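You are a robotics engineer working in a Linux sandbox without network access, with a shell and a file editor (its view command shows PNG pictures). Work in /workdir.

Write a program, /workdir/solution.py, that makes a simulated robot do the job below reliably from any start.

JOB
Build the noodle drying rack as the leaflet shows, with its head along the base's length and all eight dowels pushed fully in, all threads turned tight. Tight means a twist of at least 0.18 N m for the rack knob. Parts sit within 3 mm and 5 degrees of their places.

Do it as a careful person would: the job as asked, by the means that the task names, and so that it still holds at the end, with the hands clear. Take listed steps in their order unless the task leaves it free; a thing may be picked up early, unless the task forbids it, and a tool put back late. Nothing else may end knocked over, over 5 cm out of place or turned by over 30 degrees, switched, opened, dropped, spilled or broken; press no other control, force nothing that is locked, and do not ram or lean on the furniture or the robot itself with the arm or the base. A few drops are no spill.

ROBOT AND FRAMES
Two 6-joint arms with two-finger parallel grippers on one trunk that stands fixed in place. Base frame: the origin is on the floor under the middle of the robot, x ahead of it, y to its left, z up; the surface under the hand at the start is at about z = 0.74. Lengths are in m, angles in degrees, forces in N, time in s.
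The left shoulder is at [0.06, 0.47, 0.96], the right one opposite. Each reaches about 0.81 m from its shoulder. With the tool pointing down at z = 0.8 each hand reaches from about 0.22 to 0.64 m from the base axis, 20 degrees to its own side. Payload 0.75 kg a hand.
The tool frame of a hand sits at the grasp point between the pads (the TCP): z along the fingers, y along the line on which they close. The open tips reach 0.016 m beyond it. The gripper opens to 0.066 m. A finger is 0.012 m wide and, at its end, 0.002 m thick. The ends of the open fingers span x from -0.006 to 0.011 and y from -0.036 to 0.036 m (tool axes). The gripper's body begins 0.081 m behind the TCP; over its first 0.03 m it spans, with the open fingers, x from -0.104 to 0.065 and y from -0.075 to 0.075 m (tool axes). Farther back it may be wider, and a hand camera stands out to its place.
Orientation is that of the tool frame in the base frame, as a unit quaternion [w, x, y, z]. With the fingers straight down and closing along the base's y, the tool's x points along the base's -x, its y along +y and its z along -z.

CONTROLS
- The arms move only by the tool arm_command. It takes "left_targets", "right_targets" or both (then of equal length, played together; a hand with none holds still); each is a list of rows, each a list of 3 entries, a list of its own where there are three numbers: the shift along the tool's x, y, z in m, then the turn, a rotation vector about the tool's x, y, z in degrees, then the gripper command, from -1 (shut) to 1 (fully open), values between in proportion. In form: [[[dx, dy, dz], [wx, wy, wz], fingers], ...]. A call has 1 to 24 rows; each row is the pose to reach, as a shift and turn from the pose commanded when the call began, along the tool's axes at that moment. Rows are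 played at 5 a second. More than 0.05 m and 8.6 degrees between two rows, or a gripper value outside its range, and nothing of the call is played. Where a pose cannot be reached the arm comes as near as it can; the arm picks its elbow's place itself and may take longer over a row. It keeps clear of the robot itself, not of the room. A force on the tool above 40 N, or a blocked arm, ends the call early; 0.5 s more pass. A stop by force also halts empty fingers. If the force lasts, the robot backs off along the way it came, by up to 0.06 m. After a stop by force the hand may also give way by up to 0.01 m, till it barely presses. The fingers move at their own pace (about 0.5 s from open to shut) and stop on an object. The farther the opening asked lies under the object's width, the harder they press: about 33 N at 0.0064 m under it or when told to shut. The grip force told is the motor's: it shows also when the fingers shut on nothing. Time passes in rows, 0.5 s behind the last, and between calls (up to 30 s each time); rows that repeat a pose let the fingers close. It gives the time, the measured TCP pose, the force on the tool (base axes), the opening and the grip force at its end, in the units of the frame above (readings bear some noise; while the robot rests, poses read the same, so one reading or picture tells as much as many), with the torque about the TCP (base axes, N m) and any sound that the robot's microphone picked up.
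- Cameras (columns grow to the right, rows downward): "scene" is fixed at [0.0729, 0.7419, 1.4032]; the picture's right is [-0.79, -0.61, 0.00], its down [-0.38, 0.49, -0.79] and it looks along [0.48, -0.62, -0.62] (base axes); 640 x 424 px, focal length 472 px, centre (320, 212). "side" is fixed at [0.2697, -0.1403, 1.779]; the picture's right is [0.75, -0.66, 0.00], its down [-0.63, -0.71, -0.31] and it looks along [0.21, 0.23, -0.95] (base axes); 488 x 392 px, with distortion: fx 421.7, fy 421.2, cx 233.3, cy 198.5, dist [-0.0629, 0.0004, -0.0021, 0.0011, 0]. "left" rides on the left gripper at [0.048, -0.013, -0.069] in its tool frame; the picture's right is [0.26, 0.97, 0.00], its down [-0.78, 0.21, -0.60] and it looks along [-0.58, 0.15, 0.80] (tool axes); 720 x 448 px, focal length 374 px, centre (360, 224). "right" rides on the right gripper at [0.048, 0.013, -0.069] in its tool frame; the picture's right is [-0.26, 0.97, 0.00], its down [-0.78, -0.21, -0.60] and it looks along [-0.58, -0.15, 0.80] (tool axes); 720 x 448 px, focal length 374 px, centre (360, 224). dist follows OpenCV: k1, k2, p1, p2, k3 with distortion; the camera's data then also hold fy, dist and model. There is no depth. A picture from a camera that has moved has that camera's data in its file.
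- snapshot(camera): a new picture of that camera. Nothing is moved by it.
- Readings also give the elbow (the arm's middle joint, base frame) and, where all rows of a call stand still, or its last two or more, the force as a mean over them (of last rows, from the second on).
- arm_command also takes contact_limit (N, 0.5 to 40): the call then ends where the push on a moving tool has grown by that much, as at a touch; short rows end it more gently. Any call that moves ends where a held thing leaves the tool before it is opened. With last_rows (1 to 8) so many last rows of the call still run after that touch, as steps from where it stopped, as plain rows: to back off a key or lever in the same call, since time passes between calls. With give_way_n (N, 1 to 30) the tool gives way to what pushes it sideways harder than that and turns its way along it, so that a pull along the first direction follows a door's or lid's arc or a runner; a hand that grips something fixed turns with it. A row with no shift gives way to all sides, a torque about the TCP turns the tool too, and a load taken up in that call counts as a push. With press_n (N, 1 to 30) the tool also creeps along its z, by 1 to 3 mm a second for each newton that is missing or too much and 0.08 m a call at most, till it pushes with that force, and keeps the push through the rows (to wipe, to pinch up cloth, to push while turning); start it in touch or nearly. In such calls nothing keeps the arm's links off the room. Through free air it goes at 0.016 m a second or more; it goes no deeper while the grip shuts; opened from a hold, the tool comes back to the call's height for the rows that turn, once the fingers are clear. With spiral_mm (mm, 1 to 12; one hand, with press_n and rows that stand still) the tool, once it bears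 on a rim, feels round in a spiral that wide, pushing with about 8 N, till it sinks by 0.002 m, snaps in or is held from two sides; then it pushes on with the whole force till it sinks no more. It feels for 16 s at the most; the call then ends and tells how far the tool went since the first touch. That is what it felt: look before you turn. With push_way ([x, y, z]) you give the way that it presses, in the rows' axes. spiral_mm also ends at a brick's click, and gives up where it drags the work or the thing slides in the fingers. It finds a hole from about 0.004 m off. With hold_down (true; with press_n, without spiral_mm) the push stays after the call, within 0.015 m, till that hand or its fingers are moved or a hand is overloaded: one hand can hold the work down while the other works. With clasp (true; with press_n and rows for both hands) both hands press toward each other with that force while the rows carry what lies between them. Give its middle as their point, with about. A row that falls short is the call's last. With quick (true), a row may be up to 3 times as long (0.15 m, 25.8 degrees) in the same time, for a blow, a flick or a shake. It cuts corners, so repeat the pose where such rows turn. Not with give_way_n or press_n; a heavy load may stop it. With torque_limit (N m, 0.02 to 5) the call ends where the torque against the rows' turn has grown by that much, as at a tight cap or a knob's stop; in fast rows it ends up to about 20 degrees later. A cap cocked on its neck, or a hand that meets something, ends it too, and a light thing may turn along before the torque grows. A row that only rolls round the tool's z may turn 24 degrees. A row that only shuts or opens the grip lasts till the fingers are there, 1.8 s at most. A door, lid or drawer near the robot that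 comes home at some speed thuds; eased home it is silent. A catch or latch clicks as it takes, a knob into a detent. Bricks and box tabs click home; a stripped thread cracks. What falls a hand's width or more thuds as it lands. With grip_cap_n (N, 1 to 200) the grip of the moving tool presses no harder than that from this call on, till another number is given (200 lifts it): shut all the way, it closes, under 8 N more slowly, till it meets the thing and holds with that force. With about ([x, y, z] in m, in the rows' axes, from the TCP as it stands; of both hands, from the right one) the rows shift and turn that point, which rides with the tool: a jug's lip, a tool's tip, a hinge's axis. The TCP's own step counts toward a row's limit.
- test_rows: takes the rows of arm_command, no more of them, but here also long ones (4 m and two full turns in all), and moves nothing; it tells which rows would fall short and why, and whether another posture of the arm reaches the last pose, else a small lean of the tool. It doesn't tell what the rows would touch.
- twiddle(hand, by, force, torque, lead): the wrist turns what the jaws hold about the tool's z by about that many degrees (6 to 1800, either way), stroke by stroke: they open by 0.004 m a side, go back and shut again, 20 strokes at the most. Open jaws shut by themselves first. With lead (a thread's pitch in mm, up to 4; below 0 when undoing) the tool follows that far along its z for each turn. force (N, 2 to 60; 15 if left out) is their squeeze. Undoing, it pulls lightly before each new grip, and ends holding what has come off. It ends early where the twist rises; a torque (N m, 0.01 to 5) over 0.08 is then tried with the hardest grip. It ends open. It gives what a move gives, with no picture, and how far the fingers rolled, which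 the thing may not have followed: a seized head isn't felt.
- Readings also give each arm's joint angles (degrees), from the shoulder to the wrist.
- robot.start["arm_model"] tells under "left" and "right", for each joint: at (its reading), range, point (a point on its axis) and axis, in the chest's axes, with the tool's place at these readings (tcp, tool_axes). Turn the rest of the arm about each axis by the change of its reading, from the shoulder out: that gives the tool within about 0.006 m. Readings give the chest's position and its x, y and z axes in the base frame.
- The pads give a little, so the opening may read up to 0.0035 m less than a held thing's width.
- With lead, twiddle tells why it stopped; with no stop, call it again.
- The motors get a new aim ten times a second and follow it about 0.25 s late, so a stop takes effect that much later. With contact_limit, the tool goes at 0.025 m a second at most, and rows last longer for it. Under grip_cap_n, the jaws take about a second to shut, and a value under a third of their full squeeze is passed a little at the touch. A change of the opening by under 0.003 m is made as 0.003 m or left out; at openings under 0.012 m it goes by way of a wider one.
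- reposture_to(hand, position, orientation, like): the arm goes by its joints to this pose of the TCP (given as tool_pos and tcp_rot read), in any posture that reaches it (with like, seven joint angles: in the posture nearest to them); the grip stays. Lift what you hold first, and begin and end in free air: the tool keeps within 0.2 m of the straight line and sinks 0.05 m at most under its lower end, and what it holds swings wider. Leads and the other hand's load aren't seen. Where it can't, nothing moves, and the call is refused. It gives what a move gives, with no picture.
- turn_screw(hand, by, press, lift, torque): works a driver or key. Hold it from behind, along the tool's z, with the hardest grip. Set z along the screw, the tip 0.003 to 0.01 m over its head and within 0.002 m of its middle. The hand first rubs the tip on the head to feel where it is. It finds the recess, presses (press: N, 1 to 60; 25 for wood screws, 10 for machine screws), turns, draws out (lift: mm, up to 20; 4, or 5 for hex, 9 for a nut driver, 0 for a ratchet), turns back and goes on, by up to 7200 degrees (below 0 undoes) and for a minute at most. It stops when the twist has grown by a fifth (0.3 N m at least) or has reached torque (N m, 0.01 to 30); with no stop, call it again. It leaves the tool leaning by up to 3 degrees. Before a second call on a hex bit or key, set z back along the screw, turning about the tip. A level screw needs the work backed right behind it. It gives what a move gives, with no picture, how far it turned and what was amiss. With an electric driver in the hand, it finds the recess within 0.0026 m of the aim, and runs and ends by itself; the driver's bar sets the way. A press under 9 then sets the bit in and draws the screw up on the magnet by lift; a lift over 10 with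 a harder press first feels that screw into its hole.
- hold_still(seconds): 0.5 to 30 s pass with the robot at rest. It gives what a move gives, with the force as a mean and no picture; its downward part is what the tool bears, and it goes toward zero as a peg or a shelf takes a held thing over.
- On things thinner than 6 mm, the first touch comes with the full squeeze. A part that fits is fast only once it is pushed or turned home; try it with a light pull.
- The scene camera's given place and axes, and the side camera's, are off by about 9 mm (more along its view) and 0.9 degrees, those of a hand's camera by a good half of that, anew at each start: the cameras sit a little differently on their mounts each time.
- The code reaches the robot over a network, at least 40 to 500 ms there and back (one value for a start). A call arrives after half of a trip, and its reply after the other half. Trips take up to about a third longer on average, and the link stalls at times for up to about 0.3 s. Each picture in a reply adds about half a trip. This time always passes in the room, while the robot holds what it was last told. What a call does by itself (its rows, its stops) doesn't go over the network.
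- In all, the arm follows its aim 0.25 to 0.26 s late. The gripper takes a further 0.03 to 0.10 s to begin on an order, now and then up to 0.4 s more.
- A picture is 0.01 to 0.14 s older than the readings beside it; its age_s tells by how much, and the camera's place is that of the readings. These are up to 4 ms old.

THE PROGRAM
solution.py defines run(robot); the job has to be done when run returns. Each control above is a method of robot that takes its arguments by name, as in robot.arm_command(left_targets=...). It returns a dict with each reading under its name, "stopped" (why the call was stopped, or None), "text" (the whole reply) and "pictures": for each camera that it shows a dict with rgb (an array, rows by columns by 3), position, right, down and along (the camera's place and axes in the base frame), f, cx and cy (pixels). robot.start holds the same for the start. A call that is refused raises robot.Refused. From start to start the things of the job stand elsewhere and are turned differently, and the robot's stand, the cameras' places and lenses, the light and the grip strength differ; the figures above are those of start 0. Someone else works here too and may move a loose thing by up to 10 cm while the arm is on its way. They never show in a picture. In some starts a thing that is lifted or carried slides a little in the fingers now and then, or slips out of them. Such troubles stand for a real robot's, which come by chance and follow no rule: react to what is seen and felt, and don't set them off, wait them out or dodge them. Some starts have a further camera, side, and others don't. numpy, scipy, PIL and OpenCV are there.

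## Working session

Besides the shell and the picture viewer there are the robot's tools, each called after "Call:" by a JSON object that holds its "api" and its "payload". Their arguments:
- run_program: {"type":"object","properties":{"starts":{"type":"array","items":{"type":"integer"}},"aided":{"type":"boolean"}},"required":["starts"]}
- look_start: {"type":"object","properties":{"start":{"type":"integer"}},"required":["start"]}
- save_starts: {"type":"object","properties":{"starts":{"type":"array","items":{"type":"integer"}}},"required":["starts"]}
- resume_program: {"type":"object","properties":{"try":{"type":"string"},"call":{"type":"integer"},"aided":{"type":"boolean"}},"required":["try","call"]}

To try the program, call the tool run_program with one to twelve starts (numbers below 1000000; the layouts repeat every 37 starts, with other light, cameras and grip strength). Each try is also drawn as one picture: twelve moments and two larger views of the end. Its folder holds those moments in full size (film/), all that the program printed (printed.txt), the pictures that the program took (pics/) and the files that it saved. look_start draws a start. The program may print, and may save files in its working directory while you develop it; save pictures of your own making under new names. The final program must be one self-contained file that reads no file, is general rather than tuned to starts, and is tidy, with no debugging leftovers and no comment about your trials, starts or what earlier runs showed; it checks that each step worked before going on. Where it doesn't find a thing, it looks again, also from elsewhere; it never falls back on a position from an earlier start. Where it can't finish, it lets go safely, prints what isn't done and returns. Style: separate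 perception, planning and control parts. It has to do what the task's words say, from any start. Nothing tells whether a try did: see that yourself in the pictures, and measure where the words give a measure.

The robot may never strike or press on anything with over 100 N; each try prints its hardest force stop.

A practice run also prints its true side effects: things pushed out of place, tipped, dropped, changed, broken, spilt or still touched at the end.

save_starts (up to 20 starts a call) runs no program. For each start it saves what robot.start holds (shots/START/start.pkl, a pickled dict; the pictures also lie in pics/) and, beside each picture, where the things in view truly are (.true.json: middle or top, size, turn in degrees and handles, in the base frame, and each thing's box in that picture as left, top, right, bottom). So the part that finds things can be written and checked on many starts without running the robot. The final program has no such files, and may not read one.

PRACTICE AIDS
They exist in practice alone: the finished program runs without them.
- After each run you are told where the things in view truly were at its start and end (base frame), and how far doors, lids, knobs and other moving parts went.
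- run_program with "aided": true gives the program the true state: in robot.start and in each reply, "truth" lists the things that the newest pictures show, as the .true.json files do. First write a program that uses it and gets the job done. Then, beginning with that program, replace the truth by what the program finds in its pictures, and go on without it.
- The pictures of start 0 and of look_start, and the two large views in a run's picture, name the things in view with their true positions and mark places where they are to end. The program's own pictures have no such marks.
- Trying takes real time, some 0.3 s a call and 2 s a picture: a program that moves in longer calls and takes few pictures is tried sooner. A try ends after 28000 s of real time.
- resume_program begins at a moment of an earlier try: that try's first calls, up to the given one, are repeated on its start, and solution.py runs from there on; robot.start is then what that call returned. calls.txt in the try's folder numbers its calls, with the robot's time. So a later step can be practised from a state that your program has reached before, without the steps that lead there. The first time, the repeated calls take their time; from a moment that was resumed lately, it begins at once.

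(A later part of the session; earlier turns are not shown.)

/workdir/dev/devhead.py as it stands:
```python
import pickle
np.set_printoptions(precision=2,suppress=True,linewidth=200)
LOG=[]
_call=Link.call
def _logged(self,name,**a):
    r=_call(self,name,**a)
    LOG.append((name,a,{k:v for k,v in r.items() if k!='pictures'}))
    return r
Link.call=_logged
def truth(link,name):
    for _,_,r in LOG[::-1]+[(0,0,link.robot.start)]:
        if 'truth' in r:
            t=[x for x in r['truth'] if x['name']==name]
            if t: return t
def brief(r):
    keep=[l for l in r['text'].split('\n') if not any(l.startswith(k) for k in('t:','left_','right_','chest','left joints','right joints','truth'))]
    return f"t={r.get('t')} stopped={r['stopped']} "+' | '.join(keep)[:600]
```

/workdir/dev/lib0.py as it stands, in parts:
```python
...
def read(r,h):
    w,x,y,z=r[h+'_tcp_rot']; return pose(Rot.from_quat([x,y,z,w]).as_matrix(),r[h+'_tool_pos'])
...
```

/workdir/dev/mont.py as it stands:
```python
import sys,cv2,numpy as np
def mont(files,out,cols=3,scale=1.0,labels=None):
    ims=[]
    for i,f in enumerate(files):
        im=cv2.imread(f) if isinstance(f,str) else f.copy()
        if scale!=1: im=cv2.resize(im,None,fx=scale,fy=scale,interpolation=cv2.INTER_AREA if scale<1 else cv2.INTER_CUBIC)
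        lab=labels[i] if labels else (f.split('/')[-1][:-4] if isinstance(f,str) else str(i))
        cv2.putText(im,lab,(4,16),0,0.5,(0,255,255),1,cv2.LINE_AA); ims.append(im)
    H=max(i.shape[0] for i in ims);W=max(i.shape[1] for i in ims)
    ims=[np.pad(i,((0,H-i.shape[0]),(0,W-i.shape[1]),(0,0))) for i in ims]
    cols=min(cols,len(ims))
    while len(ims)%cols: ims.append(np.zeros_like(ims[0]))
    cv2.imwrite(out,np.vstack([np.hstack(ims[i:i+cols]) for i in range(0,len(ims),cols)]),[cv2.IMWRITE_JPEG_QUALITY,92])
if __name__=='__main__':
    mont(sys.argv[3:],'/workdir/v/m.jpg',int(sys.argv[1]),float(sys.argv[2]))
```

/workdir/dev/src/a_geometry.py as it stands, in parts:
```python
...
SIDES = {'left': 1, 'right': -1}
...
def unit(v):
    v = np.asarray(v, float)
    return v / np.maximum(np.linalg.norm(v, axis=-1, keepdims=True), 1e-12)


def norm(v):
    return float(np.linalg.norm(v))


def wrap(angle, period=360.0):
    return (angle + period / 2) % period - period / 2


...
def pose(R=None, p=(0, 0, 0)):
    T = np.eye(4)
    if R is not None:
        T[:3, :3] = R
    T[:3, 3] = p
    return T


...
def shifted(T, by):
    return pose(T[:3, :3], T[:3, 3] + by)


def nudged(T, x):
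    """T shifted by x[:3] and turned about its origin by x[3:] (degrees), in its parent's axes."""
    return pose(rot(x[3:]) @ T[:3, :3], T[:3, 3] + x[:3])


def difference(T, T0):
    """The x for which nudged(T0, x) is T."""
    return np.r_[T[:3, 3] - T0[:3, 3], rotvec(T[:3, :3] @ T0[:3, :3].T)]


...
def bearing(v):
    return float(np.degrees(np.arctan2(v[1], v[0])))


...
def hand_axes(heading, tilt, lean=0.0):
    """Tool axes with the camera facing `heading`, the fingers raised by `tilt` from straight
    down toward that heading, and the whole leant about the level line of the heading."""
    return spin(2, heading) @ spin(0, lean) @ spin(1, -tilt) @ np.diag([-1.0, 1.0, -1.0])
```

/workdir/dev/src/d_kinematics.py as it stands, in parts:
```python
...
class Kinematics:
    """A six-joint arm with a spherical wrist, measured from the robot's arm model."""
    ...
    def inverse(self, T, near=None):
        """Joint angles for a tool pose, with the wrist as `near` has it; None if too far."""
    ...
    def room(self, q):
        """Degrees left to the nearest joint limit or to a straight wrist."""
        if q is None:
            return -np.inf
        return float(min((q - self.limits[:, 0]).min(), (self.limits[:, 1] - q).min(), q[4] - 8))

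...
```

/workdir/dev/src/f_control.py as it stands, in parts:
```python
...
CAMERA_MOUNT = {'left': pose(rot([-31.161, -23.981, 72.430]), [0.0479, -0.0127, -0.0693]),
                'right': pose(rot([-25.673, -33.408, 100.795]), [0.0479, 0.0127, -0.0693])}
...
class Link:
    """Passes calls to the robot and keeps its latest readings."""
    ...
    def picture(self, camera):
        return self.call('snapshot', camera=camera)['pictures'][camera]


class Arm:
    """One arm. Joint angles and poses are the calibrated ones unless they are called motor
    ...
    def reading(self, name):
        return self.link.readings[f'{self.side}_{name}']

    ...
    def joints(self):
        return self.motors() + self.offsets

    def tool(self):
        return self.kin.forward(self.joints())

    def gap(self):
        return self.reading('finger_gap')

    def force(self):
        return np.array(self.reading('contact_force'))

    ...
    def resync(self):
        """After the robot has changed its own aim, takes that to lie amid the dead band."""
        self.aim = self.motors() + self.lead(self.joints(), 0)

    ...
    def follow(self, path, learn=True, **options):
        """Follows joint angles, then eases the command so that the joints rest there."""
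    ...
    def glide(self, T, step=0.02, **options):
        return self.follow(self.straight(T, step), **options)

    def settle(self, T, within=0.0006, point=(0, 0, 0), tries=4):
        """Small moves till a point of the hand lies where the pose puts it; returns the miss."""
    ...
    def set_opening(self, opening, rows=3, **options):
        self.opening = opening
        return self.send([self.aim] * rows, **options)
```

View /workdir/start0/pics/000_scene.png

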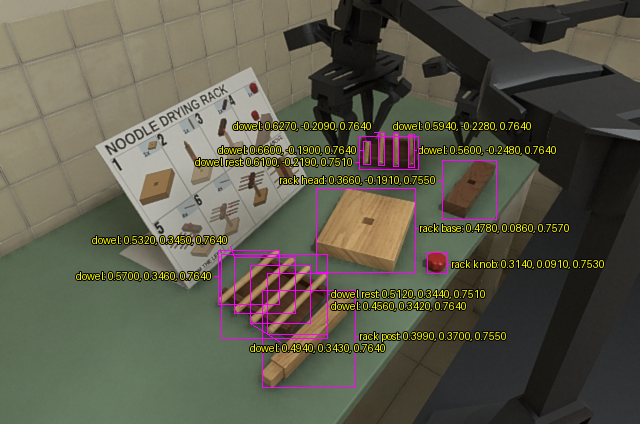

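View /workdir/start0/pics/000_side.png

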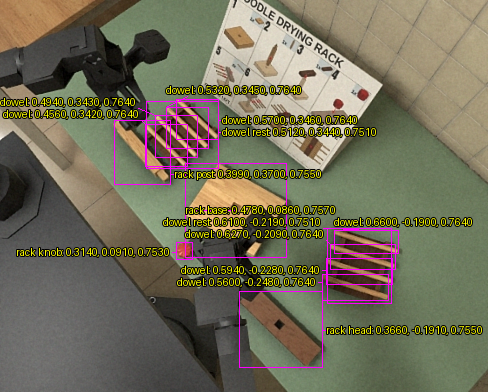

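```bash
cd /workdir/dev; cat > e3.py <<'EOF'
def run(robot):
    link=Link(robot); L,R=Arm(link,'left'),Arm(link,'right')
    x=pickle.load(open('/workdir/dev/x0.pkl','rb')); L.offsets=x[:6]; R.offsets=x[15:21]
    R.glide(pose(hand_axes(0,0),[.3,-.4,1.0]),0.04)
    c=np.array([.482,.088,.774])
    T=pose(hand_axes(-73,12),c+[0,0,.03]); T=T@pose(None,[-.003,0,0])
    L.glide(shifted(T,[0,0,.06]),0.04); L.set_opening(0); L.glide(T); print(L.settle(T))
    T=shifted(T,[0,0,-.028]); L.glide(T,0.004,learn=False); print(difference(L.tool(),T)*1000,L.force())
    def rep(tag):
        link.picture('side'); b=truth(link,'rack base')[0]; print(tag,difference(L.tool(),T)[:3]*1000,difference(L.tool(),T)[3:],L.force(),L.reading('ft_torque'),L.gap(),L.reading('grip_force'),b['centre'],b['yaw'],b['tilt'])
    L.set_opening(0.024); rep('open')
    for i in range(3):
        T=shifted(T,[-.01,-.005,0]); L.glide(T,0.004,learn=False); rep('drag')
    for i in range(6):
        T=nudged(T,np.array([0,0,0,0,0,8])); L.glide(T,0.008,learn=False); rep('turn')
    for i in range(3):
        T=shifted(T,[-.01,-.005,0]); L.glide(T,0.004,learn=False); rep('drag')
    L.set_opening(0); L.glide(shifted(T,[0,0,.06])); rep('out')
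    pickle.dump(LOG,open('log.pkl','wb'))
EOF
cat src/a_geometry.py src/d_kinematics.py src/f_control.py devhead.py e3.py > ../solution.py; cat ../start0/pics/000_side.true.json | head -c 1500
```

```text
cat: ../start0/pics/000_side.true.json: No such file or directory
```

Call:
{"api": "run_program", "payload": {"starts": [0], "aided": true}}

```text
start 0: the program ran to its end; ended at 62 s after 38 calls; force stops 0; side effects: none; picture: runs/006_start0/film.png
truly, at the start (base frame, m): rack base middle [0.478, 0.086, 0.757], turned -163.0 degrees; rack post middle [0.399, 0.37, 0.755], turned 90.0 degrees; rack head middle [0.366, -0.191, 0.755], turned 4.0 degrees; dowel middle [0.456, 0.342, 0.764], turned -88.0 degrees; dowel middle [0.494, 0.343, 0.764], turned -88.0 degrees; dowel middle [0.532, 0.345, 0.764], turned -88.0 degrees; dowel middle [0.57, 0.346, 0.764], turned -88.0 degrees; dowel middle [0.56, -0.248, 0.764], turned -60.0 degrees; dowel middle [0.594, -0.228, 0.764], turned -60.0 degrees; dowel middle [0.627, -0.209, 0.764], turned -60.0 degrees; dowel middle [0.66, -0.19, 0.764], turned -60.0 degrees; rack knob middle [0.314, 0.091, 0.753], turned 6.0 degrees; dowel rest middle [0.512, 0.344, 0.751], turned -88.0 degrees; dowel rest middle [0.61, -0.219, 0.751], turned -60.0 degrees
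truly, at the end (base frame, m): rack base middle [0.465, 0.081, 0.757], turned -163.0 degrees; rack post middle [0.399, 0.37, 0.755], turned 90.0 degrees; rack head middle [0.366, -0.191, 0.755], turned 4.0 degrees; dowel middle [0.456, 0.342, 0.764], turned -88.0 degrees; dowel middle [0.494, 0.343, 0.764], turned -88.0 degrees; dowel middle [0.532, 0.345, 0.764], turned -88.0 degrees; dowel middle [0.57, 0.346, 0.764], turned -88.0 degrees; dowel middle [0.56, -0.248, 0.764], turned -60.0 degrees; dowel middle [0.594, -0.228, 0.764], turned -60.0 degrees; dowel middle [0.627, -0.209, 0.764], turned -60.0 degrees; dowel middle [0.66, -0.19, 0.764], turned -60.0 degrees; rack knob middle [0.314, 0.091, 0.753], turned 6.0 degrees; dowel rest middle [0.512, 0.344, 0.751], turned -88.0 degrees; dowel rest middle [0.61, -0.219, 0.751], turned -60.0 degrees; leaflet middle [0.77, 0.232, 0.873], turned -84.0 degrees
0.0005494390536718428
[   1.3    -0.63   12.83 -328.27 -329.15  -69.84] [-12.8  10.9  12.9]
open [ 2.52 -1.47 12.9 ] [-0.8  -0.53  0.18] [-3.9  3.9 12.6] [0.32, 0.32, -0.05] 0.0177 0.1 [0.478, 0.086, 0.757] -163.0 0
drag [12.17  3.72 13.17] [-0.94 -1.57  0.63] [ 8.   0.3 11.3] [0.1, 0.43, -0.15] 0.0177 0.1 [0.478, 0.086, 0.757] -163.0 0
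drag [21.8   8.74 13.49] [-1.21 -2.35  1.31] [20.8 -6.7  7.6] [0.27, 0.2, -0.16] 0.0177 0.2 [0.478, 0.086, 0.757] -163.0 0
drag [22.39 10.51 13.55] [-0.69 -2.54  1.31] [12.8  0.5  8.8] [0.04, -0.28, -0.09] 0.0177 0.0 [0.469, 0.083, 0.757] -163.0 0
turn [22.32 11.81 13.45] [-0.3  -2.15  1.16] [5.5 8.8 9.5] [0.1, -0.31, -0.12] 0.0175 0.0 [0.468, 0.083, 0.757] -163.0 0
turn [23.29 10.79 14.4 ] [-0.62 -2.35  1.72] [14.4  0.6 10.8] [0.31, 0.08, 0.02] 0.0184 0.1 [0.468, 0.083, 0.757] -163.0 0
turn [25.22 10.57 15.22] [-1.2  -2.76  1.6 ] [14.8  1.1  8.3] [0.03, -0.21, -0.02] 0.0223 0.1 [0.468, 0.083, 0.757] -163.0 0
turn [23.23 11.41 15.22] [-0.91 -2.42  1.2 ] [13.   2.  10.1] [-0.08, -0.19, -0.02] 0.0225 0.1 [0.466, 0.082, 0.757] -163.0 0
turn [13.16  2.88 15.14] [-1.09 -1.65  0.87] [-1.8  9.   9. ] [-0.18, -0.22, -0.04] 0.0235 0.1 [0.465, 0.081, 0.757] -163.0 0
turn [11.46  2.1  15.23] [-0.65 -1.33  0.62] [2.8 3.  9.6] [0.04, 0.23, -0.03] 0.0235 0.0 [0.465, 0.081, 0.757] -163.0 0
drag [16.54  3.59 15.18] [-1.35 -1.89  0.97] [6.3 1.3 9.8] [-0.21, -0.25, -0.06] 0.0235 0.1 [0.465, 0.081, 0.757] -163.0 0
drag [16.31  3.35 15.48] [-0.92 -2.03  0.55] [ 4.6  1.4 11.2] [0.02, -0.29, -0.11] 0.0246 1.7 [0.465, 0.081, 0.757] -163.0 0
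drag [17.29  3.61 15.33] [-0.98 -2.17  0.28] [ 7.2 -0.2 10.7] [0.02, -0.26, -0.08] 0.0246 2.3 [0.465, 0.081, 0.757] -163.0 0
out [ 0.29  1.17 57.89] [ 0.21  0.12 -0.14] [ 3.  -3.1 -2.5] [0.1, 0.01, 0.01] 0.0 25.8 [0.465, 0.081, 0.757] -163.0 0
```

View /workdir/runs/006_start0/film.png

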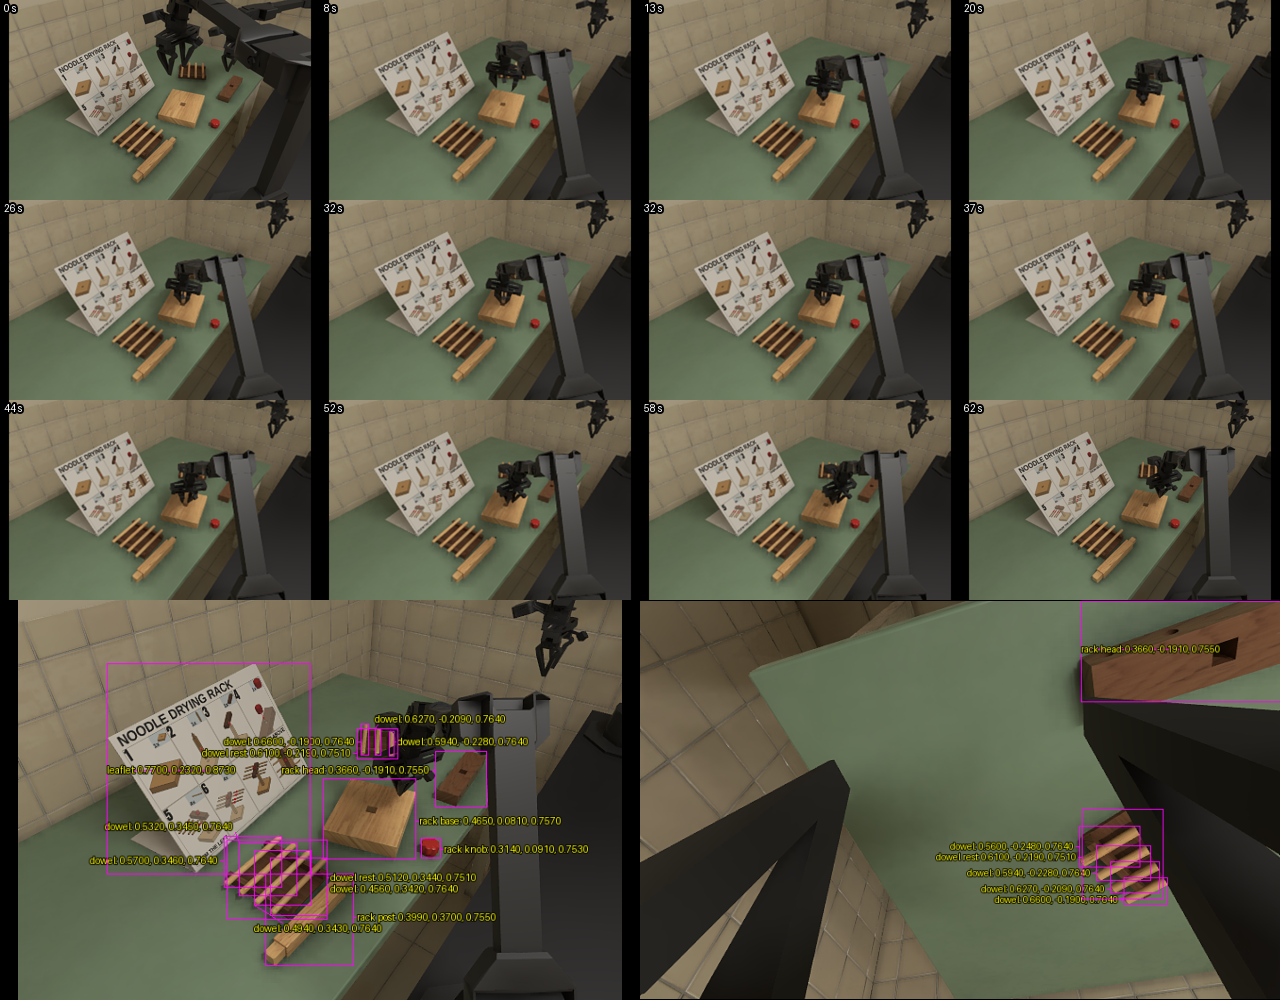

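```bash
cd /workdir; ls runs/006_start0 runs/006_start0/pics runs/006_start0/film; cat runs/006_start0/calls.txt | head -20; cat shots/0/pics/*side*.true.json | head -c 2500
```

```text
runs/006_start0:
calls.txt
film
film.png
log.pkl
pics
printed.txt
solution.py

runs/006_start0/film:
00_0s.png
01_8s.png
02_13s.png
03_20s.png
04_26s.png
05_32s.png
06_32s.png
07_37s.png
08_44s.png
09_52s.png
10_58s.png
11_62s.png

runs/006_start0/pics:
000_left.json
000_left.png
000_right.json
000_right.png
000_scene.json
000_scene.png
000_side.json
000_side.png
015_side.json
015_side.png
017_side.json
017_side.png
020_side.json
020_side.png
022_side.json
022_side.png
025_side.json
025_side.png
027_side.json
027_side.png
029_side.json
029_side.png
032_side.json
032_side.png
034_side.json
034_side.png
036_side.json
036_side.png
039_side.json
039_side.png
041_side.json
041_side.png
044_side.json
044_side.png
047_side.json
047_side.png
1 3.6 s arm_command
2 7.5 s arm_command
3 9.1 s arm_command
4 11.4 s arm_command
5 12.9 s arm_command
6 14.5 s arm_command
7 16.1 s arm_command
8 17.6 s arm_command
9 20.4 s arm_command
10 26.4 s arm_command
11 26.4 s snapshot
12 28.8 s arm_command
13 28.9 s snapshot
14 31.7 s arm_command
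15 31.7 s snapshot
16 35.1 s arm_command
17 35.2 s snapshot
18 37.4 s arm_command
19 37.5 s snapshot
20 39.7 s arm_command
{"time_s": 0.0, "things": [{"name": "rack base", "centre": [0.478, 0.086, 0.757], "size": [0.16, 0.2, 0.034], "yaw": -163.0, "tilt": 0, "foot_top_z": [0.74, 0.774], "box": [185, 163, 286, 257]}, {"name": "rack post", "centre": [0.399, 0.37, 0.755], "size": [0.03, 0.03, 0.234], "yaw": 90.0, "tilt": 90, "foot_top_z": [0.74, 0.77], "box": [114, 120, 170, 184]}, {"name": "rack head", "centre": [0.366, -0.191, 0.755], "size": [0.052, 0.212, 0.03], "yaw": 4.0, "tilt": 0, "foot_top_z": [0.74, 0.77], "box": [239, 291, 322, 367]}, {"name": "dowel", "centre": [0.456, 0.342, 0.764], "size": [0.16, 0.012, 0.012], "yaw": -88.0, "tilt": 9, "foot_top_z": [0.757, 0.771], "box": [145, 124, 187, 166]}, {"name": "dowel", "centre": [0.494, 0.343, 0.764], "size": [0.16, 0.012, 0.012], "yaw": -88.0, "tilt": 9, "foot_top_z": [0.757, 0.771], "box": [155, 115, 197, 157]}, {"name": "dowel", "centre": [0.532, 0.345, 0.764], "size": [0.16, 0.012, 0.012], "yaw": -88.0, "tilt": 9, "foot_top_z": [0.757, 0.771], "box": [166, 107, 208, 148]}, {"name": "dowel", "centre": [0.57, 0.346, 0.764], "size": [0.16, 0.012, 0.012], "yaw": -88.0, "tilt": 9, "foot_top_z": [0.757, 0.771], "box": [176, 99, 218, 139]}, {"name": "dowel", "centre": [0.56, -0.248, 0.764], "size": [0.16, 0.012, 0.012], "yaw": -60.0, "tilt": 9, "foot_top_z": [0.757, 0.771], "box": [322, 274, 388, 300]}, {"name": "dowel", "centre": [0.594, -0.228, 0.764], "size": [0.16, 0.012, 0.012], "yaw": -60.0, "tilt": 9, "foot_top_z": [0.757, 0.771], "box": [326, 258, 392, 284]}, {"name": "dowel", "centre": [0.627, -0.209, 0.764], "size": [0.16, 0.012, 0.012], "yaw": -60.0, "tilt": 9, "foot_top_z": [0.757, 0.771], "box": [330, 244,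 395, 269]}, {"name": "dowel", "centre": [0.66, -0.19, 0.764], "size": [0.16, 0.012, 0.012], "yaw": -60.0, "tilt": 9, "foot_top_z": [0.757, 0.771], "box": [334, 230, 398, 253]}, {"name": "rack knob", "centre": [0.314, 0.091, 0.753], "size": [0.036, 0.036, 0.026], "yaw": 6.0, "tilt": 0, "foot_top_z": [0.74, 0.766], "box": [176, 242, 192, 259]}, {"name": "dowel rest", "centre": [0.512, 0.344, 0.751], "size": [0.12, 0.152, 0.023], "yaw": -88.0, "tilt": 0, "foot_top_z": [0.74, 0.763], "box": [146, 101, 218, 168]}, {"name": "dowel rest", "centre": [0.61, -0.219, 0.751], "size": [0.12, 0.152, 0.023], "yaw": -60.0, "tilt": 0, "foot_top_z": [0.74, 0.763], "box": [327, 228, 391, 303]}]}
```

```bash
cd /workdir/dev; cat > dl.py <<'EOF'
import pickle,json,glob
exec(open('/workdir/dev/src/a_geometry.py').read()); exec(open('/workdir/dev/src/d_kinematics.py').read())
np.set_printoptions(precision=3,suppress=True,linewidth=200)
def start(s): return pickle.load(open(f'/workdir/shots/{s}/start.pkl','rb'))
def things(s):
    out={}
    for f in glob.glob(f'/workdir/shots/{s}/pics/*.true.json'):
        for t in json.load(open(f))['things']: out[(t['name'],tuple(t['centre']))]=t
    D={}
    for (n,_),t in out.items(): D.setdefault(n,[]).append(t)
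    return D
EOF
cat > u1.py <<'EOF'
from dl import *
for s in range(37):
    st=start(s); D=things(s); K={h:Kinematics(st,h) for h in SIDES}
    b=D['rack base'][0]; c=np.array(b['centre']); row=[]
    for h in SIDES:
        k=K[h]; rad=bearing(c-k.shoulder); d=norm((c-k.shoulder)[:2]); dev=wrap(b['yaw']-rad,90); w=[]
        for tilt in(-90,-75,-60,-45):
            T=pose(hand_axes(rad+dev+180,tilt),[c[0],c[1],.87]); w.append(norm(T[:3,3]-.2*T[:3,2]-k.shoulder))
        row+=[f'{h[0]} d={d:.3f} dev={dev:4.0f} wrist',np.array(w)]
    f=lambda n:np.array(D[n][0]['centre'][:2]) if n in D else None
    print(s,c[:2],f"{wrap(b['yaw']+90,180):4.0f}",*row,'knob',f('rack knob'),K['left'].shoulder if s<3 else '')
EOF
python3 u1.py
```

```text
0 [0.478 0.086]  -73 l d=0.568 dev= -30 wrist [0.418 0.415 0.427 0.454] r d=0.695 dev= -36 wrist [0.554 0.552 0.565 0.589] knob [0.314 0.091] [0.06 0.47 0.96]
1 [0.552 0.032]   55 l d=0.659 dev=   7 wrist [0.469 0.469 0.487 0.521] r d=0.703 dev=   9 wrist [0.514 0.515 0.533 0.566] knob [ 0.335 -0.098] [0.06 0.47 0.96]
2 [ 0.461 -0.064]    5 l d=0.668 dev= -32 wrist [0.517 0.516 0.529 0.555] r d=0.570 dev= -40 wrist [0.447 0.443 0.453 0.474] knob [0.356 0.11 ] [0.06 0.47 0.96]
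3 [0.496 0.042]   38 l d=0.611 dev=  -8 wrist [0.423 0.422 0.44  0.474] r d=0.672 dev= -12 wrist [0.487 0.486 0.504 0.537] knob [ 0.275 -0.024] 
4 [0.52  0.002]  -57 l d=0.656 dev= -12 wrist [0.471 0.47  0.488 0.521] r d=0.659 dev= -13 wrist [0.475 0.474 0.492 0.525] knob [0.315 0.002] 
5 [ 0.583 -0.051]   72 l d=0.738 dev=  27 wrist [0.574 0.574 0.589 0.618] r d=0.670 dev=  33 wrist [0.523 0.521 0.534 0.56 ] knob [0.338 0.003] 
6 [ 0.474 -0.013]  -32 l d=0.636 dev=  17 wrist [0.458 0.457 0.474 0.506] r d=0.616 dev=  10 wrist [0.431 0.429 0.447 0.481] knob [0.426 0.155] 
7 [0.455 0.048]   85 l d=0.578 dev=  42 wrist [0.458 0.455 0.464 0.485] r d=0.651 dev=  32 wrist [0.502 0.5   0.513 0.54 ] knob [0.629 0.087] 
8 [ 0.504 -0.038]  -40 l d=0.675 dev=   9 wrist [0.486 0.486 0.504 0.538] r d=0.620 dev=   6 wrist [0.431 0.429 0.448 0.482] knob [ 0.326 -0.202] 
9 [0.474 0.025]  -12 l d=0.608 dev=  35 wrist [0.468 0.465 0.477 0.501] r d=0.645 dev=  28 wrist [0.486 0.485 0.499 0.527] knob [0.624 0.168] 
10 [ 0.56  -0.041]  -74 l d=0.715 dev= -28 wrist [0.555 0.554 0.569 0.596] r d=0.659 dev= -25 wrist [0.492 0.491 0.507 0.536] knob [ 0.486 -0.263] 
11 [0.561 0.004]  -84 l d=0.684 dev= -41 wrist [0.557 0.555 0.565 0.587] r d=0.690 dev= -37 wrist [0.552 0.55  0.562 0.586] knob [ 0.317 -0.043] 
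12 [0.591 0.068]   89 l d=0.666 dev=  36 wrist [0.526 0.524 0.536 0.56 ] r d=0.756 dev=  44 wrist [0.633 0.632 0.642 0.663] knob [0.361 0.029] 
13 [ 0.442 -0.042]  -87 l d=0.639 dev= -34 wrist [0.494 0.491 0.504 0.529] r d=0.573 dev=  45 wrist [0.463 0.459 0.467 0.486] knob [0.587 0.009] 
14 [0.484 0.012]   21 l d=0.624 dev= -22 wrist [0.454 0.452 0.468 0.498] r d=0.642 dev= -28 wrist [0.483 0.481 0.495 0.524] knob [0.576 0.167] 
15 [0.575 0.033]  -50 l d=0.675 dev= -10 wrist [0.488 0.487 0.505 0.539] r d=0.720 dev=  -4 wrist [0.528 0.529 0.547 0.581] knob [0.4   0.137] 
16 [ 0.468 -0.063]   52 l d=0.671 dev=  15 wrist [0.489 0.488 0.506 0.538] r d=0.576 dev=   7 wrist [0.389 0.387 0.405 0.439] knob [0.395 0.114] 
17 [ 0.49 -0.05]  -84 l d=0.675 dev= -34 wrist [0.528 0.526 0.539 0.565] r d=0.601 dev= -38 wrist [0.47  0.467 0.477 0.5  ] knob [ 0.328 -0.162] 
18 [ 0.516 -0.042]   65 l d=0.686 dev=  23 wrist [0.516 0.515 0.531 0.561] r d=0.625 dev=  22 wrist [0.455 0.453 0.469 0.5  ] knob [0.341 0.023] 
19 [0.496 0.057]  -28 l d=0.601 dev=  15 wrist [0.421 0.419 0.436 0.469] r d=0.684 dev=  12 wrist [0.498 0.498 0.516 0.549] knob [ 0.538 -0.117] 
20 [ 0.539 -0.058]   -1 l d=0.713 dev= -43 wrist [0.59  0.588 0.599 0.62 ] r d=0.632 dev= -42 wrist [0.508 0.506 0.516 0.537] knob [ 0.434 -0.26 ] 
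21 [0.495 0.031]   88 l d=0.618 dev=  43 wrist [0.5   0.497 0.506 0.527] r d=0.663 dev=  39 wrist [0.531 0.529 0.54  0.563] knob [ 0.35  -0.043] 
22 [ 0.428 -0.075]   39 l d=0.658 dev=   5 wrist [0.467 0.467 0.485 0.519] r d=0.540 dev=  -8 wrist [0.355 0.352 0.369 0.404] knob [0.37  0.262] 
23 [0.535 0.04 ]   76 l d=0.641 dev=  28 wrist [0.482 0.481 0.495 0.523] r d=0.697 dev=  29 wrist [0.538 0.538 0.552 0.58 ] knob [0.371 0.095] 
24 [ 0.4   -0.033]   84 l d=0.607 dev= -40 wrist [0.48  0.477 0.488 0.51 ] r d=0.554 dev=  32 wrist [0.408 0.405 0.417 0.443] knob [0.318 0.145] 
25 [ 0.511 -0.094]   22 l d=0.722 dev= -17 wrist [0.541 0.541 0.559 0.59 ] r d=0.587 dev= -18 wrist [0.411 0.409 0.426 0.458] knob [0.322 0.096] 
26 [0.502 0.046]  -23 l d=0.613 dev=  21 wrist [0.441 0.439 0.455 0.486] r d=0.679 dev=  18 wrist [0.501 0.5   0.517 0.549] knob [ 0.302 -0.022] 
27 [ 0.528 -0.065]   86 l d=0.711 dev=  45 wrist [0.593 0.591 0.6   0.621] r d=0.619 dev= -45 wrist [0.506 0.502 0.511 0.531] knob [ 0.494 -0.208] 
28 [0.494 0.019]  -84 l d=0.626 dev= -38 wrist [0.492 0.49  0.501 0.524] r d=0.654 dev= -42 wrist [0.531 0.529 0.539 0.56 ] knob [ 0.362 -0.142] 
29 [0.431 0.003]   -8 l d=0.597 dev=  44 wrist [0.481 0.477 0.486 0.506] r d=0.601 dev=  30 wrist [0.449 0.446 0.46  0.487] knob [ 0.508 -0.132] 
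30 [ 0.589 -0.032]   89 l d=0.729 dev=  43 wrist [0.604 0.602 0.613 0.634] r d=0.687 dev= -41 wrist [0.558 0.556 0.567 0.589] knob [ 0.411 -0.077] 
31 [0.519 0.03 ]    9 l d=0.636 dev= -37 wrist [0.5   0.497 0.509 0.533] r d=0.679 dev= -38 wrist [0.544 0.542 0.554 0.577] knob [0.318 0.199] 
32 [0.537 0.025]   -3 l d=0.652 dev=  40 wrist [0.523 0.521 0.532 0.554] r d=0.687 dev=  41 wrist [0.559 0.557 0.568 0.59 ] knob [0.306 0.226] 
33 [0.58  0.117]   87 l d=0.628 dev=  31 wrist [0.477 0.475 0.489 0.515] r d=0.784 dev=  39 wrist [0.646 0.646 0.658 0.681] knob [ 0.589 -0.08 ] 
34 [ 0.46  -0.006]  -55 l d=0.622 dev=  -5 wrist [0.432 0.431 0.45  0.484] r d=0.613 dev= -14 wrist [0.431 0.43  0.447 0.48 ] knob [0.307 0.234] 
35 [0.402 0.062]    2 l d=0.532 dev= -38 wrist [0.404 0.4   0.41  0.433] r d=0.632 dev=  35 wrist [0.49  0.488 0.5   0.525] knob [ 0.459 -0.125] 
36 [ 0.512 -0.071]  -69 l d=0.705 dev= -19 wrist [0.527 0.527 0.544 0.575] r d=0.603 dev= -20 wrist [0.431 0.429 0.445 0.476] knob [ 0.31  -0.013] 
```

```bash
cd /workdir/dev; python3 - <<'EOF'
from dl import *
st=start(0); print(st['arm_model']['left']); print(st.keys()); print(Kinematics(st,'left').crank,Kinematics(st,'left').sense,Kinematics(st,'right').sense)
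EOF
sed -i 's/(self.limits\[:, 1\] - q).min(), q\[4\] - 8))/(self.limits[:, 1] - q).min()))/' src/d_kinematics.py
cat >> devhead.py <<'EOF'
OFF=np.array([.004,.004,0])
def arms(robot):
    if 'arm_model' not in robot.start or 'left' not in robot.start.get('pictures',{}):
        s0=pickle.load(open('/workdir/shots/0/start.pkl','rb')); robot.start['arm_model']=s0['arm_model']; robot.start['pictures']=s0['pictures']
    link=Link(robot); L,R=Arm(link,'left'),Arm(link,'right')
    x=pickle.load(open('/workdir/dev/x0.pkl','rb')); L.offsets=x[:6]; R.offsets=x[15:21]
    if robot.start['t']>0:
        for a in(L,R):
            a.resync(); a.opening=0 if a.reading('grip_force')>5 else a.gap()
    return link,L,R
def travel(a,q,**o):
    q0=a.joints(); n=int(np.abs(q-q0).max()/5)+1
    return a.follow([q0+(q-q0)*(i+1)/n for i in range(n)],**o)
def show(link,tag,a,T,names,cam='side',r=None):
    link.picture(cam)
    s=[(t['centre'],t['yaw'],t['tilt']) for n in names for t in truth(link,n)]
    print(len(LOG),tag,difference(a.tool(),T)[:3]*1000,difference(a.tool(),T)[3:],'F',a.force(),a.reading('ft_torque'),a.gap(),a.reading('grip_force'),*s,brief(r) if r else '')
def lookat(p,eye,side):
    z=unit(np.array(p)-eye); h=bearing(z); t=np.degrees(np.arccos(-z[2]))
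    R=hand_axes(h,t-22); return pose(R,np.array(eye)-R@CAMERA_MOUNT[side][:3,3])
EOF
cat > e4.py <<'EOF'
def run(robot):
    link,L,R=arms(robot)
    R.glide(pose(hand_axes(30,30),[.33,-.2,.95]),0.04)
    P=['rack post','rack base']
    T=pose(hand_axes(-90,0),np.array([.399,.365,.7595])+OFF)
    L.opening=.044; L.glide(shifted(T,[0,0,.08]),0.04); L.glide(shifted(T,[0,0,.03])); L.settle(shifted(T,[0,0,.03])); link.picture('left')
    L.glide(T,.005); show(link,'down',L,T,P); L.set_opening(0); show(link,'shut',L,T,P); link.picture('left')
    T=shifted(T,[0,0,.2]); L.glide(T); show(link,'up',L,T,P,'scene')
    c=np.array([.478,.086,.774])+OFF
    T=pose(hand_axes(-73,90),c+[0,0,.16])
    q=L.kin.inverse(T,np.array([0,0,0,0,-30,0.])); print(q,L.joints())
    qa=L.joints(); qa[3]=0; qa[4]=-20; qa[5]=0
    travel(L,qa); print(L.joints(),qa,L.reading('joint angles'))
    travel(L,q); print(L.joints(),q); L.settle(T); show(link,'over',L,T,P,'scene'); link.picture('left'); link.picture('right')
    pickle.dump(LOG,open('log.pkl','wb'))
EOF
cat > b.sh <<'EOF'
cd /workdir/dev; cat src/a_geometry.py src/d_kinematics.py src/f_control.py devhead.py $1 > ../solution.py
EOF
sh b.sh e4.py
```

```text
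{'at': [28.74, 2.8, 0.0, 80.97, -0.06, 96.95, 28.63], 'range': [[-175.0, 175.0], [-104.0, 70.0], [0.0, 0.0], [2.0, 178.0], [-175.0, 175.0], [-105.0, 126.0], [-175.0, 175.0]], 'point': [[0.06, 0.47, -0.048], [0.06, 0.47, 0.0], [0.06, 0.47, 0.0], [0.125, 0.4343, 0.2967], [0.2993, 0.3387, 0.3184], [0.3865, 0.2909, 0.3293], [0.3854, 0.2917, 0.2245]], 'axis': [[0.0, 0.0, -1.0], [0.4809, 0.8768, 0.0], [0.0, 0.0, 0.0], [0.4809, 0.8768, 0.0], [-0.8716, 0.4781, -0.1084], [0.4808, 0.8768, 0.0011], [0.0105, -0.007, 0.9999]], 'slides': [False, False, False, False, False, False, False], 'tcp': [0.3845, 0.2923, 0.1295], 'tool_axes': [[-1.0, 0.001, 0.0097], [0.0011, 1.0, 0.007], [-0.0097, 0.007, -0.9999]]}
dict_keys(['stopped', 'text', 't', 'left_tool_pos', 'left_tcp_rot', 'left_contact_force', 'left_ft_torque', 'left_finger_gap', 'left_grip_force', 'left_joint angles', 'left_elbow', 'right_tool_pos', 'right_tcp_rot', 'right_contact_force', 'right_ft_torque', 'right_finger_gap', 'right_grip_force', 'right_joint angles', 'right_elbow', 'chest position', 'chest axes', 'pictures', 'arm_model'])
11.233250168004979 -1.0 1.0
```

Call:
{"api": "run_program", "payload": {"starts": [0], "aided": true}}

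```text
start 0: the program ran to its end; ended at 39 s after 24 calls; force stops 0; side effects: rack post is still touched; picture: runs/007_start0/film.png
truly, at the start (base frame, m): rack base middle [0.478, 0.086, 0.757], turned -163.0 degrees; rack post middle [0.399, 0.37, 0.755], turned 90.0 degrees; rack head middle [0.366, -0.191, 0.755], turned 4.0 degrees; dowel middle [0.456, 0.342, 0.764], turned -88.0 degrees; dowel middle [0.494, 0.343, 0.764], turned -88.0 degrees; dowel middle [0.532, 0.345, 0.764], turned -88.0 degrees; dowel middle [0.57, 0.346, 0.764], turned -88.0 degrees; dowel middle [0.56, -0.248, 0.764], turned -60.0 degrees; dowel middle [0.594, -0.228, 0.764], turned -60.0 degrees; dowel middle [0.627, -0.209, 0.764], turned -60.0 degrees; dowel middle [0.66, -0.19, 0.764], turned -60.0 degrees; rack knob middle [0.314, 0.091, 0.753], turned 6.0 degrees; dowel rest middle [0.512, 0.344, 0.751], turned -88.0 degrees; dowel rest middle [0.61, -0.219, 0.751], turned -60.0 degrees
truly, at the end (base frame, m): rack base middle [0.478, 0.086, 0.757], turned -163.0 degrees; rack post middle [0.479, 0.077, 0.927], turned -74.0 degrees; rack head middle [0.366, -0.191, 0.755], turned 4.0 degrees; dowel middle [0.456, 0.342, 0.764], turned -88.0 degrees; dowel middle [0.494, 0.343, 0.764], turned -88.0 degrees; dowel middle [0.532, 0.345, 0.764], turned -88.0 degrees; dowel middle [0.57, 0.346, 0.764], turned -88.0 degrees; dowel middle [0.56, -0.248, 0.764], turned -60.0 degrees; dowel middle [0.594, -0.228, 0.764], turned -60.0 degrees; dowel middle [0.627, -0.209, 0.764], turned -60.0 degrees; dowel middle [0.66, -0.19, 0.764], turned -60.0 degrees; rack knob middle [0.314, 0.091, 0.753], turned 6.0 degrees; dowel rest middle [0.512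, 0.344, 0.751], turned -88.0 degrees; leaflet middle [0.77, 0.232, 0.873], turned -84.0 degrees; dowel rest middle [0.61, -0.219, 0.751], turned -60.0 degrees
10 down [ 1.44 -0.63  1.52] [-0.08 -0.01  0.14] F [-0.8 -0.3 -0.3] [0.06, 0.05, -0.01] 0.0439 0.1 ([0.399, 0.37, 0.755], 90.0, 90) ([0.478, 0.086, 0.757], -163.0, 0) 
12 shut [ 1.43 -0.7   1.6 ] [-0.15  0.07  0.14] F [-0.1 -0.5  1.1] [0.21, -0.02, -0.04] 0.0292 33.0 ([0.402, 0.37, 0.755], -177.0, 90) ([0.478, 0.086, 0.757], -163.0, 0) 
15 up [ 1.71  1.14 -0.66] [ 0.19 -0.26 -0.18] F [ 0.5 -0.4 -2.9] [0.09, -0.02, 0.01] 0.0292 32.9 ([0.402, 0.372, 0.953], 64.0, 90) ([0.478, 0.086, 0.757], -163.0, 0) 
[ 27.48  35.63 105.93 -52.44 -64.18  29.52] [ 16.32   2.87 106.17  -0.27  70.77 -73.77]
[ 16.14   2.81 106.25  -1.44 -19.69   2.02] [ 16.32   2.87 106.17   0.   -20.     0.  ] [15.4, 2.7, 0.0, 106.4, 1.7, -19.3, 2.8]
[ 27.15  35.41 105.72 -52.91 -64.18  28.7 ] [ 27.48  35.63 105.93 -52.44 -64.18  29.52]
22 over [-0.1  -1.38 -1.21] [-0.03  0.27  0.08] F [-0.1  0.4 -4.3] [-0.03, 0.02, 0.07] 0.0292 33.2 ([0.479, 0.077, 0.927], -74.0, 0) ([0.478, 0.086, 0.757], -163.0, 0)
```

```bash
cd /workdir; ls runs/007_start0/pics/*.png; python3 dev/mont.py 3 0.8 $(ls runs/007_start0/pics/*.png | grep -v 000_ | grep -v side)
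```

```text
runs/007_start0/pics/000_left.png
runs/007_start0/pics/000_right.png
runs/007_start0/pics/000_scene.png
runs/007_start0/pics/000_side.png
runs/007_start0/pics/010_left.png
runs/007_start0/pics/013_side.png
runs/007_start0/pics/015_side.png
runs/007_start0/pics/016_left.png
runs/007_start0/pics/019_scene.png
runs/007_start0/pics/028_scene.png
runs/007_start0/pics/029_left.png
runs/007_start0/pics/030_right.png
```

View /workdir/v/m.jpg

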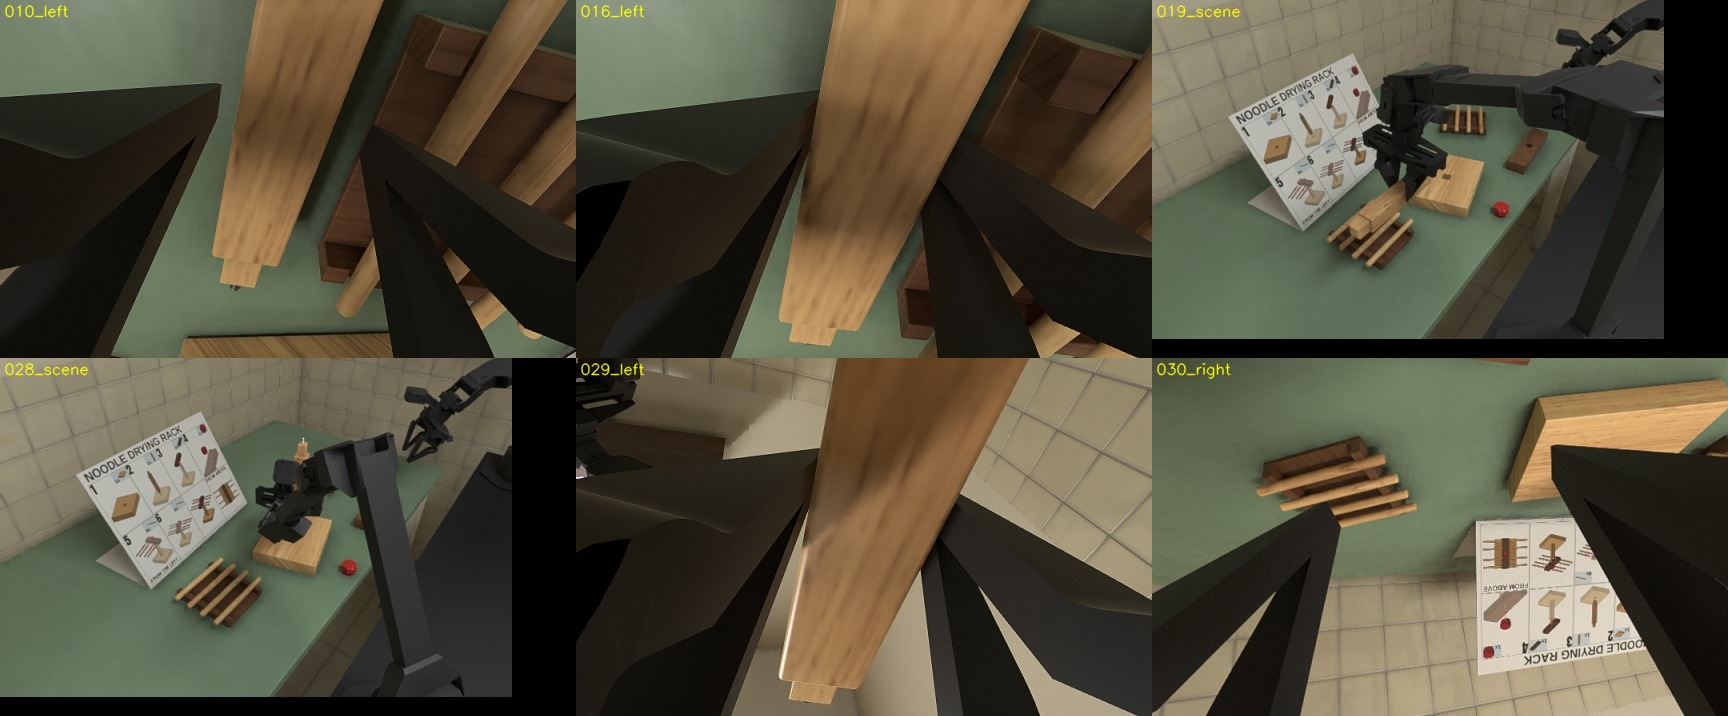

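```bash
cd /workdir/dev; cat > e5.py <<'EOF'
def run(robot):
    link,L,R=arms(robot)
    P=['rack post','rack base']
    R.glide(lookat([.48,.09,.80],[.42,-.08,.93],'right'),0.04)
    T=shifted(pose(hand_axes(-73,90),L.tool()[:3,3]),[-.001,.009,-.028]); L.glide(T,.01); L.settle(T); show(link,'over',L,T,P,'right')
    for i in range(9):
        T=shifted(T,[0,0,-.007]); r=L.glide(T,.004,learn=False); show(link,'in',L,T,P,'right',r)
    print('calls',len(LOG))
    for i in range(4):
        T=shifted(T,[0,0,.016]); r=L.glide(T,.004,learn=False); show(link,'lift',L,T,P,'right',r)
    pickle.dump(LOG,open('log.pkl','wb'))
EOF
sh b.sh e5.py
```

```text
(no output)
```

Call:
{"api": "resume_program", "payload": {"try": "007_start0", "call": 24, "aided": true}}

```text
start 0: the program ran to its end; ended at 78 s after 32 calls; force stops 0; side effects: rack post is still touched; picture: runs/008_start0/film.png
truly, at the start (base frame, m): rack base middle [0.478, 0.086, 0.757], turned -163.0 degrees; rack post middle [0.399, 0.37, 0.755], turned 90.0 degrees; rack head middle [0.366, -0.191, 0.755], turned 4.0 degrees; dowel middle [0.456, 0.342, 0.764], turned -88.0 degrees; dowel middle [0.494, 0.343, 0.764], turned -88.0 degrees; dowel middle [0.532, 0.345, 0.764], turned -88.0 degrees; dowel middle [0.57, 0.346, 0.764], turned -88.0 degrees; dowel middle [0.56, -0.248, 0.764], turned -60.0 degrees; dowel middle [0.594, -0.228, 0.764], turned -60.0 degrees; dowel middle [0.627, -0.209, 0.764], turned -60.0 degrees; dowel middle [0.66, -0.19, 0.764], turned -60.0 degrees; rack knob middle [0.314, 0.091, 0.753], turned 6.0 degrees; dowel rest middle [0.512, 0.344, 0.751], turned -88.0 degrees; dowel rest middle [0.61, -0.219, 0.751], turned -60.0 degrees
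truly, at the end (base frame, m): rack base middle [0.48, 0.085, 0.757], turned -163.0 degrees; rack post middle [0.478, 0.087, 0.899], turned -73.0 degrees; rack head middle [0.366, -0.191, 0.755], turned 4.0 degrees; dowel middle [0.456, 0.342, 0.764], turned -88.0 degrees; dowel middle [0.494, 0.343, 0.764], turned -88.0 degrees; dowel middle [0.532, 0.345, 0.764], turned -88.0 degrees; dowel middle [0.57, 0.346, 0.764], turned -88.0 degrees; dowel middle [0.56, -0.248, 0.764], turned -60.0 degrees; dowel middle [0.594, -0.228, 0.764], turned -60.0 degrees; dowel middle [0.627, -0.209, 0.764], turned -60.0 degrees; dowel middle [0.66, -0.19, 0.764], turned -60.0 degrees; rack knob middle [0.314, 0.091, 0.753], turned 6.0 degrees; dowel rest middle [0.512, 0.344, 0.751], turned -88.0 degrees; dowel rest middle [0.61, -0.219, 0.751], turned -60.0 degrees; leaflet middle [0.77, 0.232, 0.873], turned -84.0 degrees
0.087, 0.9], -74.0, 0) ([0.478, 0.086, 0.757], -163.0, 0) 
8 in [ 1.38 -0.29  4.25] [-0.23 -0.29 -0.18] F [-0.3  0.3 -0.4] [0.17, 0.03, 0.03] 0.0292 33.1 ([0.479, 0.086, 0.897], -74.0, 0) ([0.478, 0.086, 0.757], -163.0, 0) t=50.2 stopped=None 
10 in [0.18 0.36 3.81] [-0.33 -0.33 -0.03] F [ 2.6 -0.2 -1.6] [-0.15, -0.04, -0.15] 0.0292 33.3 ([0.478, 0.086, 0.889], -74.0, 0) ([0.478, 0.086, 0.757], -163.0, 0) t=52.3 stopped=None 
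12 in [ 1.39 -1.56  9.69] [-1.06 -0.59 -0.33] F [-5.2  1.9  4.5] [0.13, 0.21, 0.11] 0.0292 32.8 ([0.479, 0.084, 0.889], -74.0, 1) ([0.478, 0.086, 0.757], -163.0, 0) t=54.4 stopped=None 
14 in [ 0.12 -0.05  1.31] [-0.03 -0.08 -0.03] F [-5.3  1.7 -0.1] [-0.14, -0.04, 0.07] 0.0292 33.2 ([0.478, 0.086, 0.873], -73.0, 0) ([0.478, 0.086, 0.757], -163.0, 0) t=56.8 stopped=None 
16 in [ 1.45 -1.26  6.89] [-0.62 -0.03 -0.25] F [-5.9  3.2  1.4] [0.05, 0.17, 0.21] 0.0292 33.1 ([0.479, 0.085, 0.872], -73.0, 1) ([0.478, 0.086, 0.757], -163.0, 0) t=58.9 stopped=None 
18 in [ 0.64 -0.74  7.45] [-1.1  -0.29 -0.06] F [-6.1  2.2  1.6] [-0.29, -0.11, -0.07] 0.0292 32.9 ([0.479, 0.086, 0.865], -73.0, 1) ([0.478, 0.086, 0.757], -163.0, 0) t=61.1 stopped=None 
20 in [ 2.54 -1.93 14.67] [-1.33 -0.09 -0.27] F [-6.5  6.   6.8] [0.21, 0.44, 0.08] 0.0292 33.0 ([0.48, 0.084, 0.866], -73.0, 2) ([0.478, 0.086, 0.757], -163.0, 0) t=63.4 stopped=None 
22 in [ 4.75 -2.65 20.79] [-2.54 -0.69 -0.26] F [-9.5  9.3 11.3] [-0.21, 0.3, -0.16] 0.0292 33.5 ([0.482, 0.084, 0.866], -73.0, 2) ([0.48, 0.085, 0.757], -163.0, 0) t=66.1 stopped=None 
24 in [ 4.62 -2.69 27.63] [-2.86 -0.96 -0.16] F [-8.3  8.  14.2] [-0.44, 0.16, -0.32] 0.0292 32.6 ([0.482, 0.084, 0.866], -73.0, 2) ([0.48, 0.085, 0.757], -163.0, 0) t=69.2 stopped=None 
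calls 24
26 lift [ 1.82 -2.   12.06] [-1.25 -1.01  0.07] F [ 2.  -2.1 -1. ] [-0.42, -0.08, 0.07] 0.0292 32.9 ([0.48, 0.084, 0.865], -74.0, 1) ([0.48, 0.085, 0.757], -163.0, 0) t=71.5 stopped=None 
28 lift [ 0.39 -0.06  0.27] [ 0.22 -0.39  0.08] F [ 3.5 -1.4 -6.5] [-0.19, -0.13, -0.03] 0.0292 33.4 ([0.478, 0.086, 0.869], -74.0, 1) ([0.48, 0.085, 0.757], -163.0, 0) t=73.3 stopped=None 
30 lift [ 0.65  0.16 -1.32] [ 0.08 -0.16  0.07] F [ 2.2 -0.3 -5.4] [0.1, -0.08, 0.0] 0.0292 32.8 ([0.478, 0.087, 0.883], -73.0, 1) ([0.48, 0.085, 0.757], -163.0, 0) t=75.6 stopped=None 
32 lift [ 0.53  0.38 -1.32] [-0.22  0.1   0.12] F [ 4.6 -1.9 -7.3] [-0.05, -0.06, -0.06] 0.0292 32.9 ([0.478, 0.087, 0.899], -73.0, 1) ([0.48, 0.085, 0.757], -163.0, 0) t=78.0 stopped=None
```

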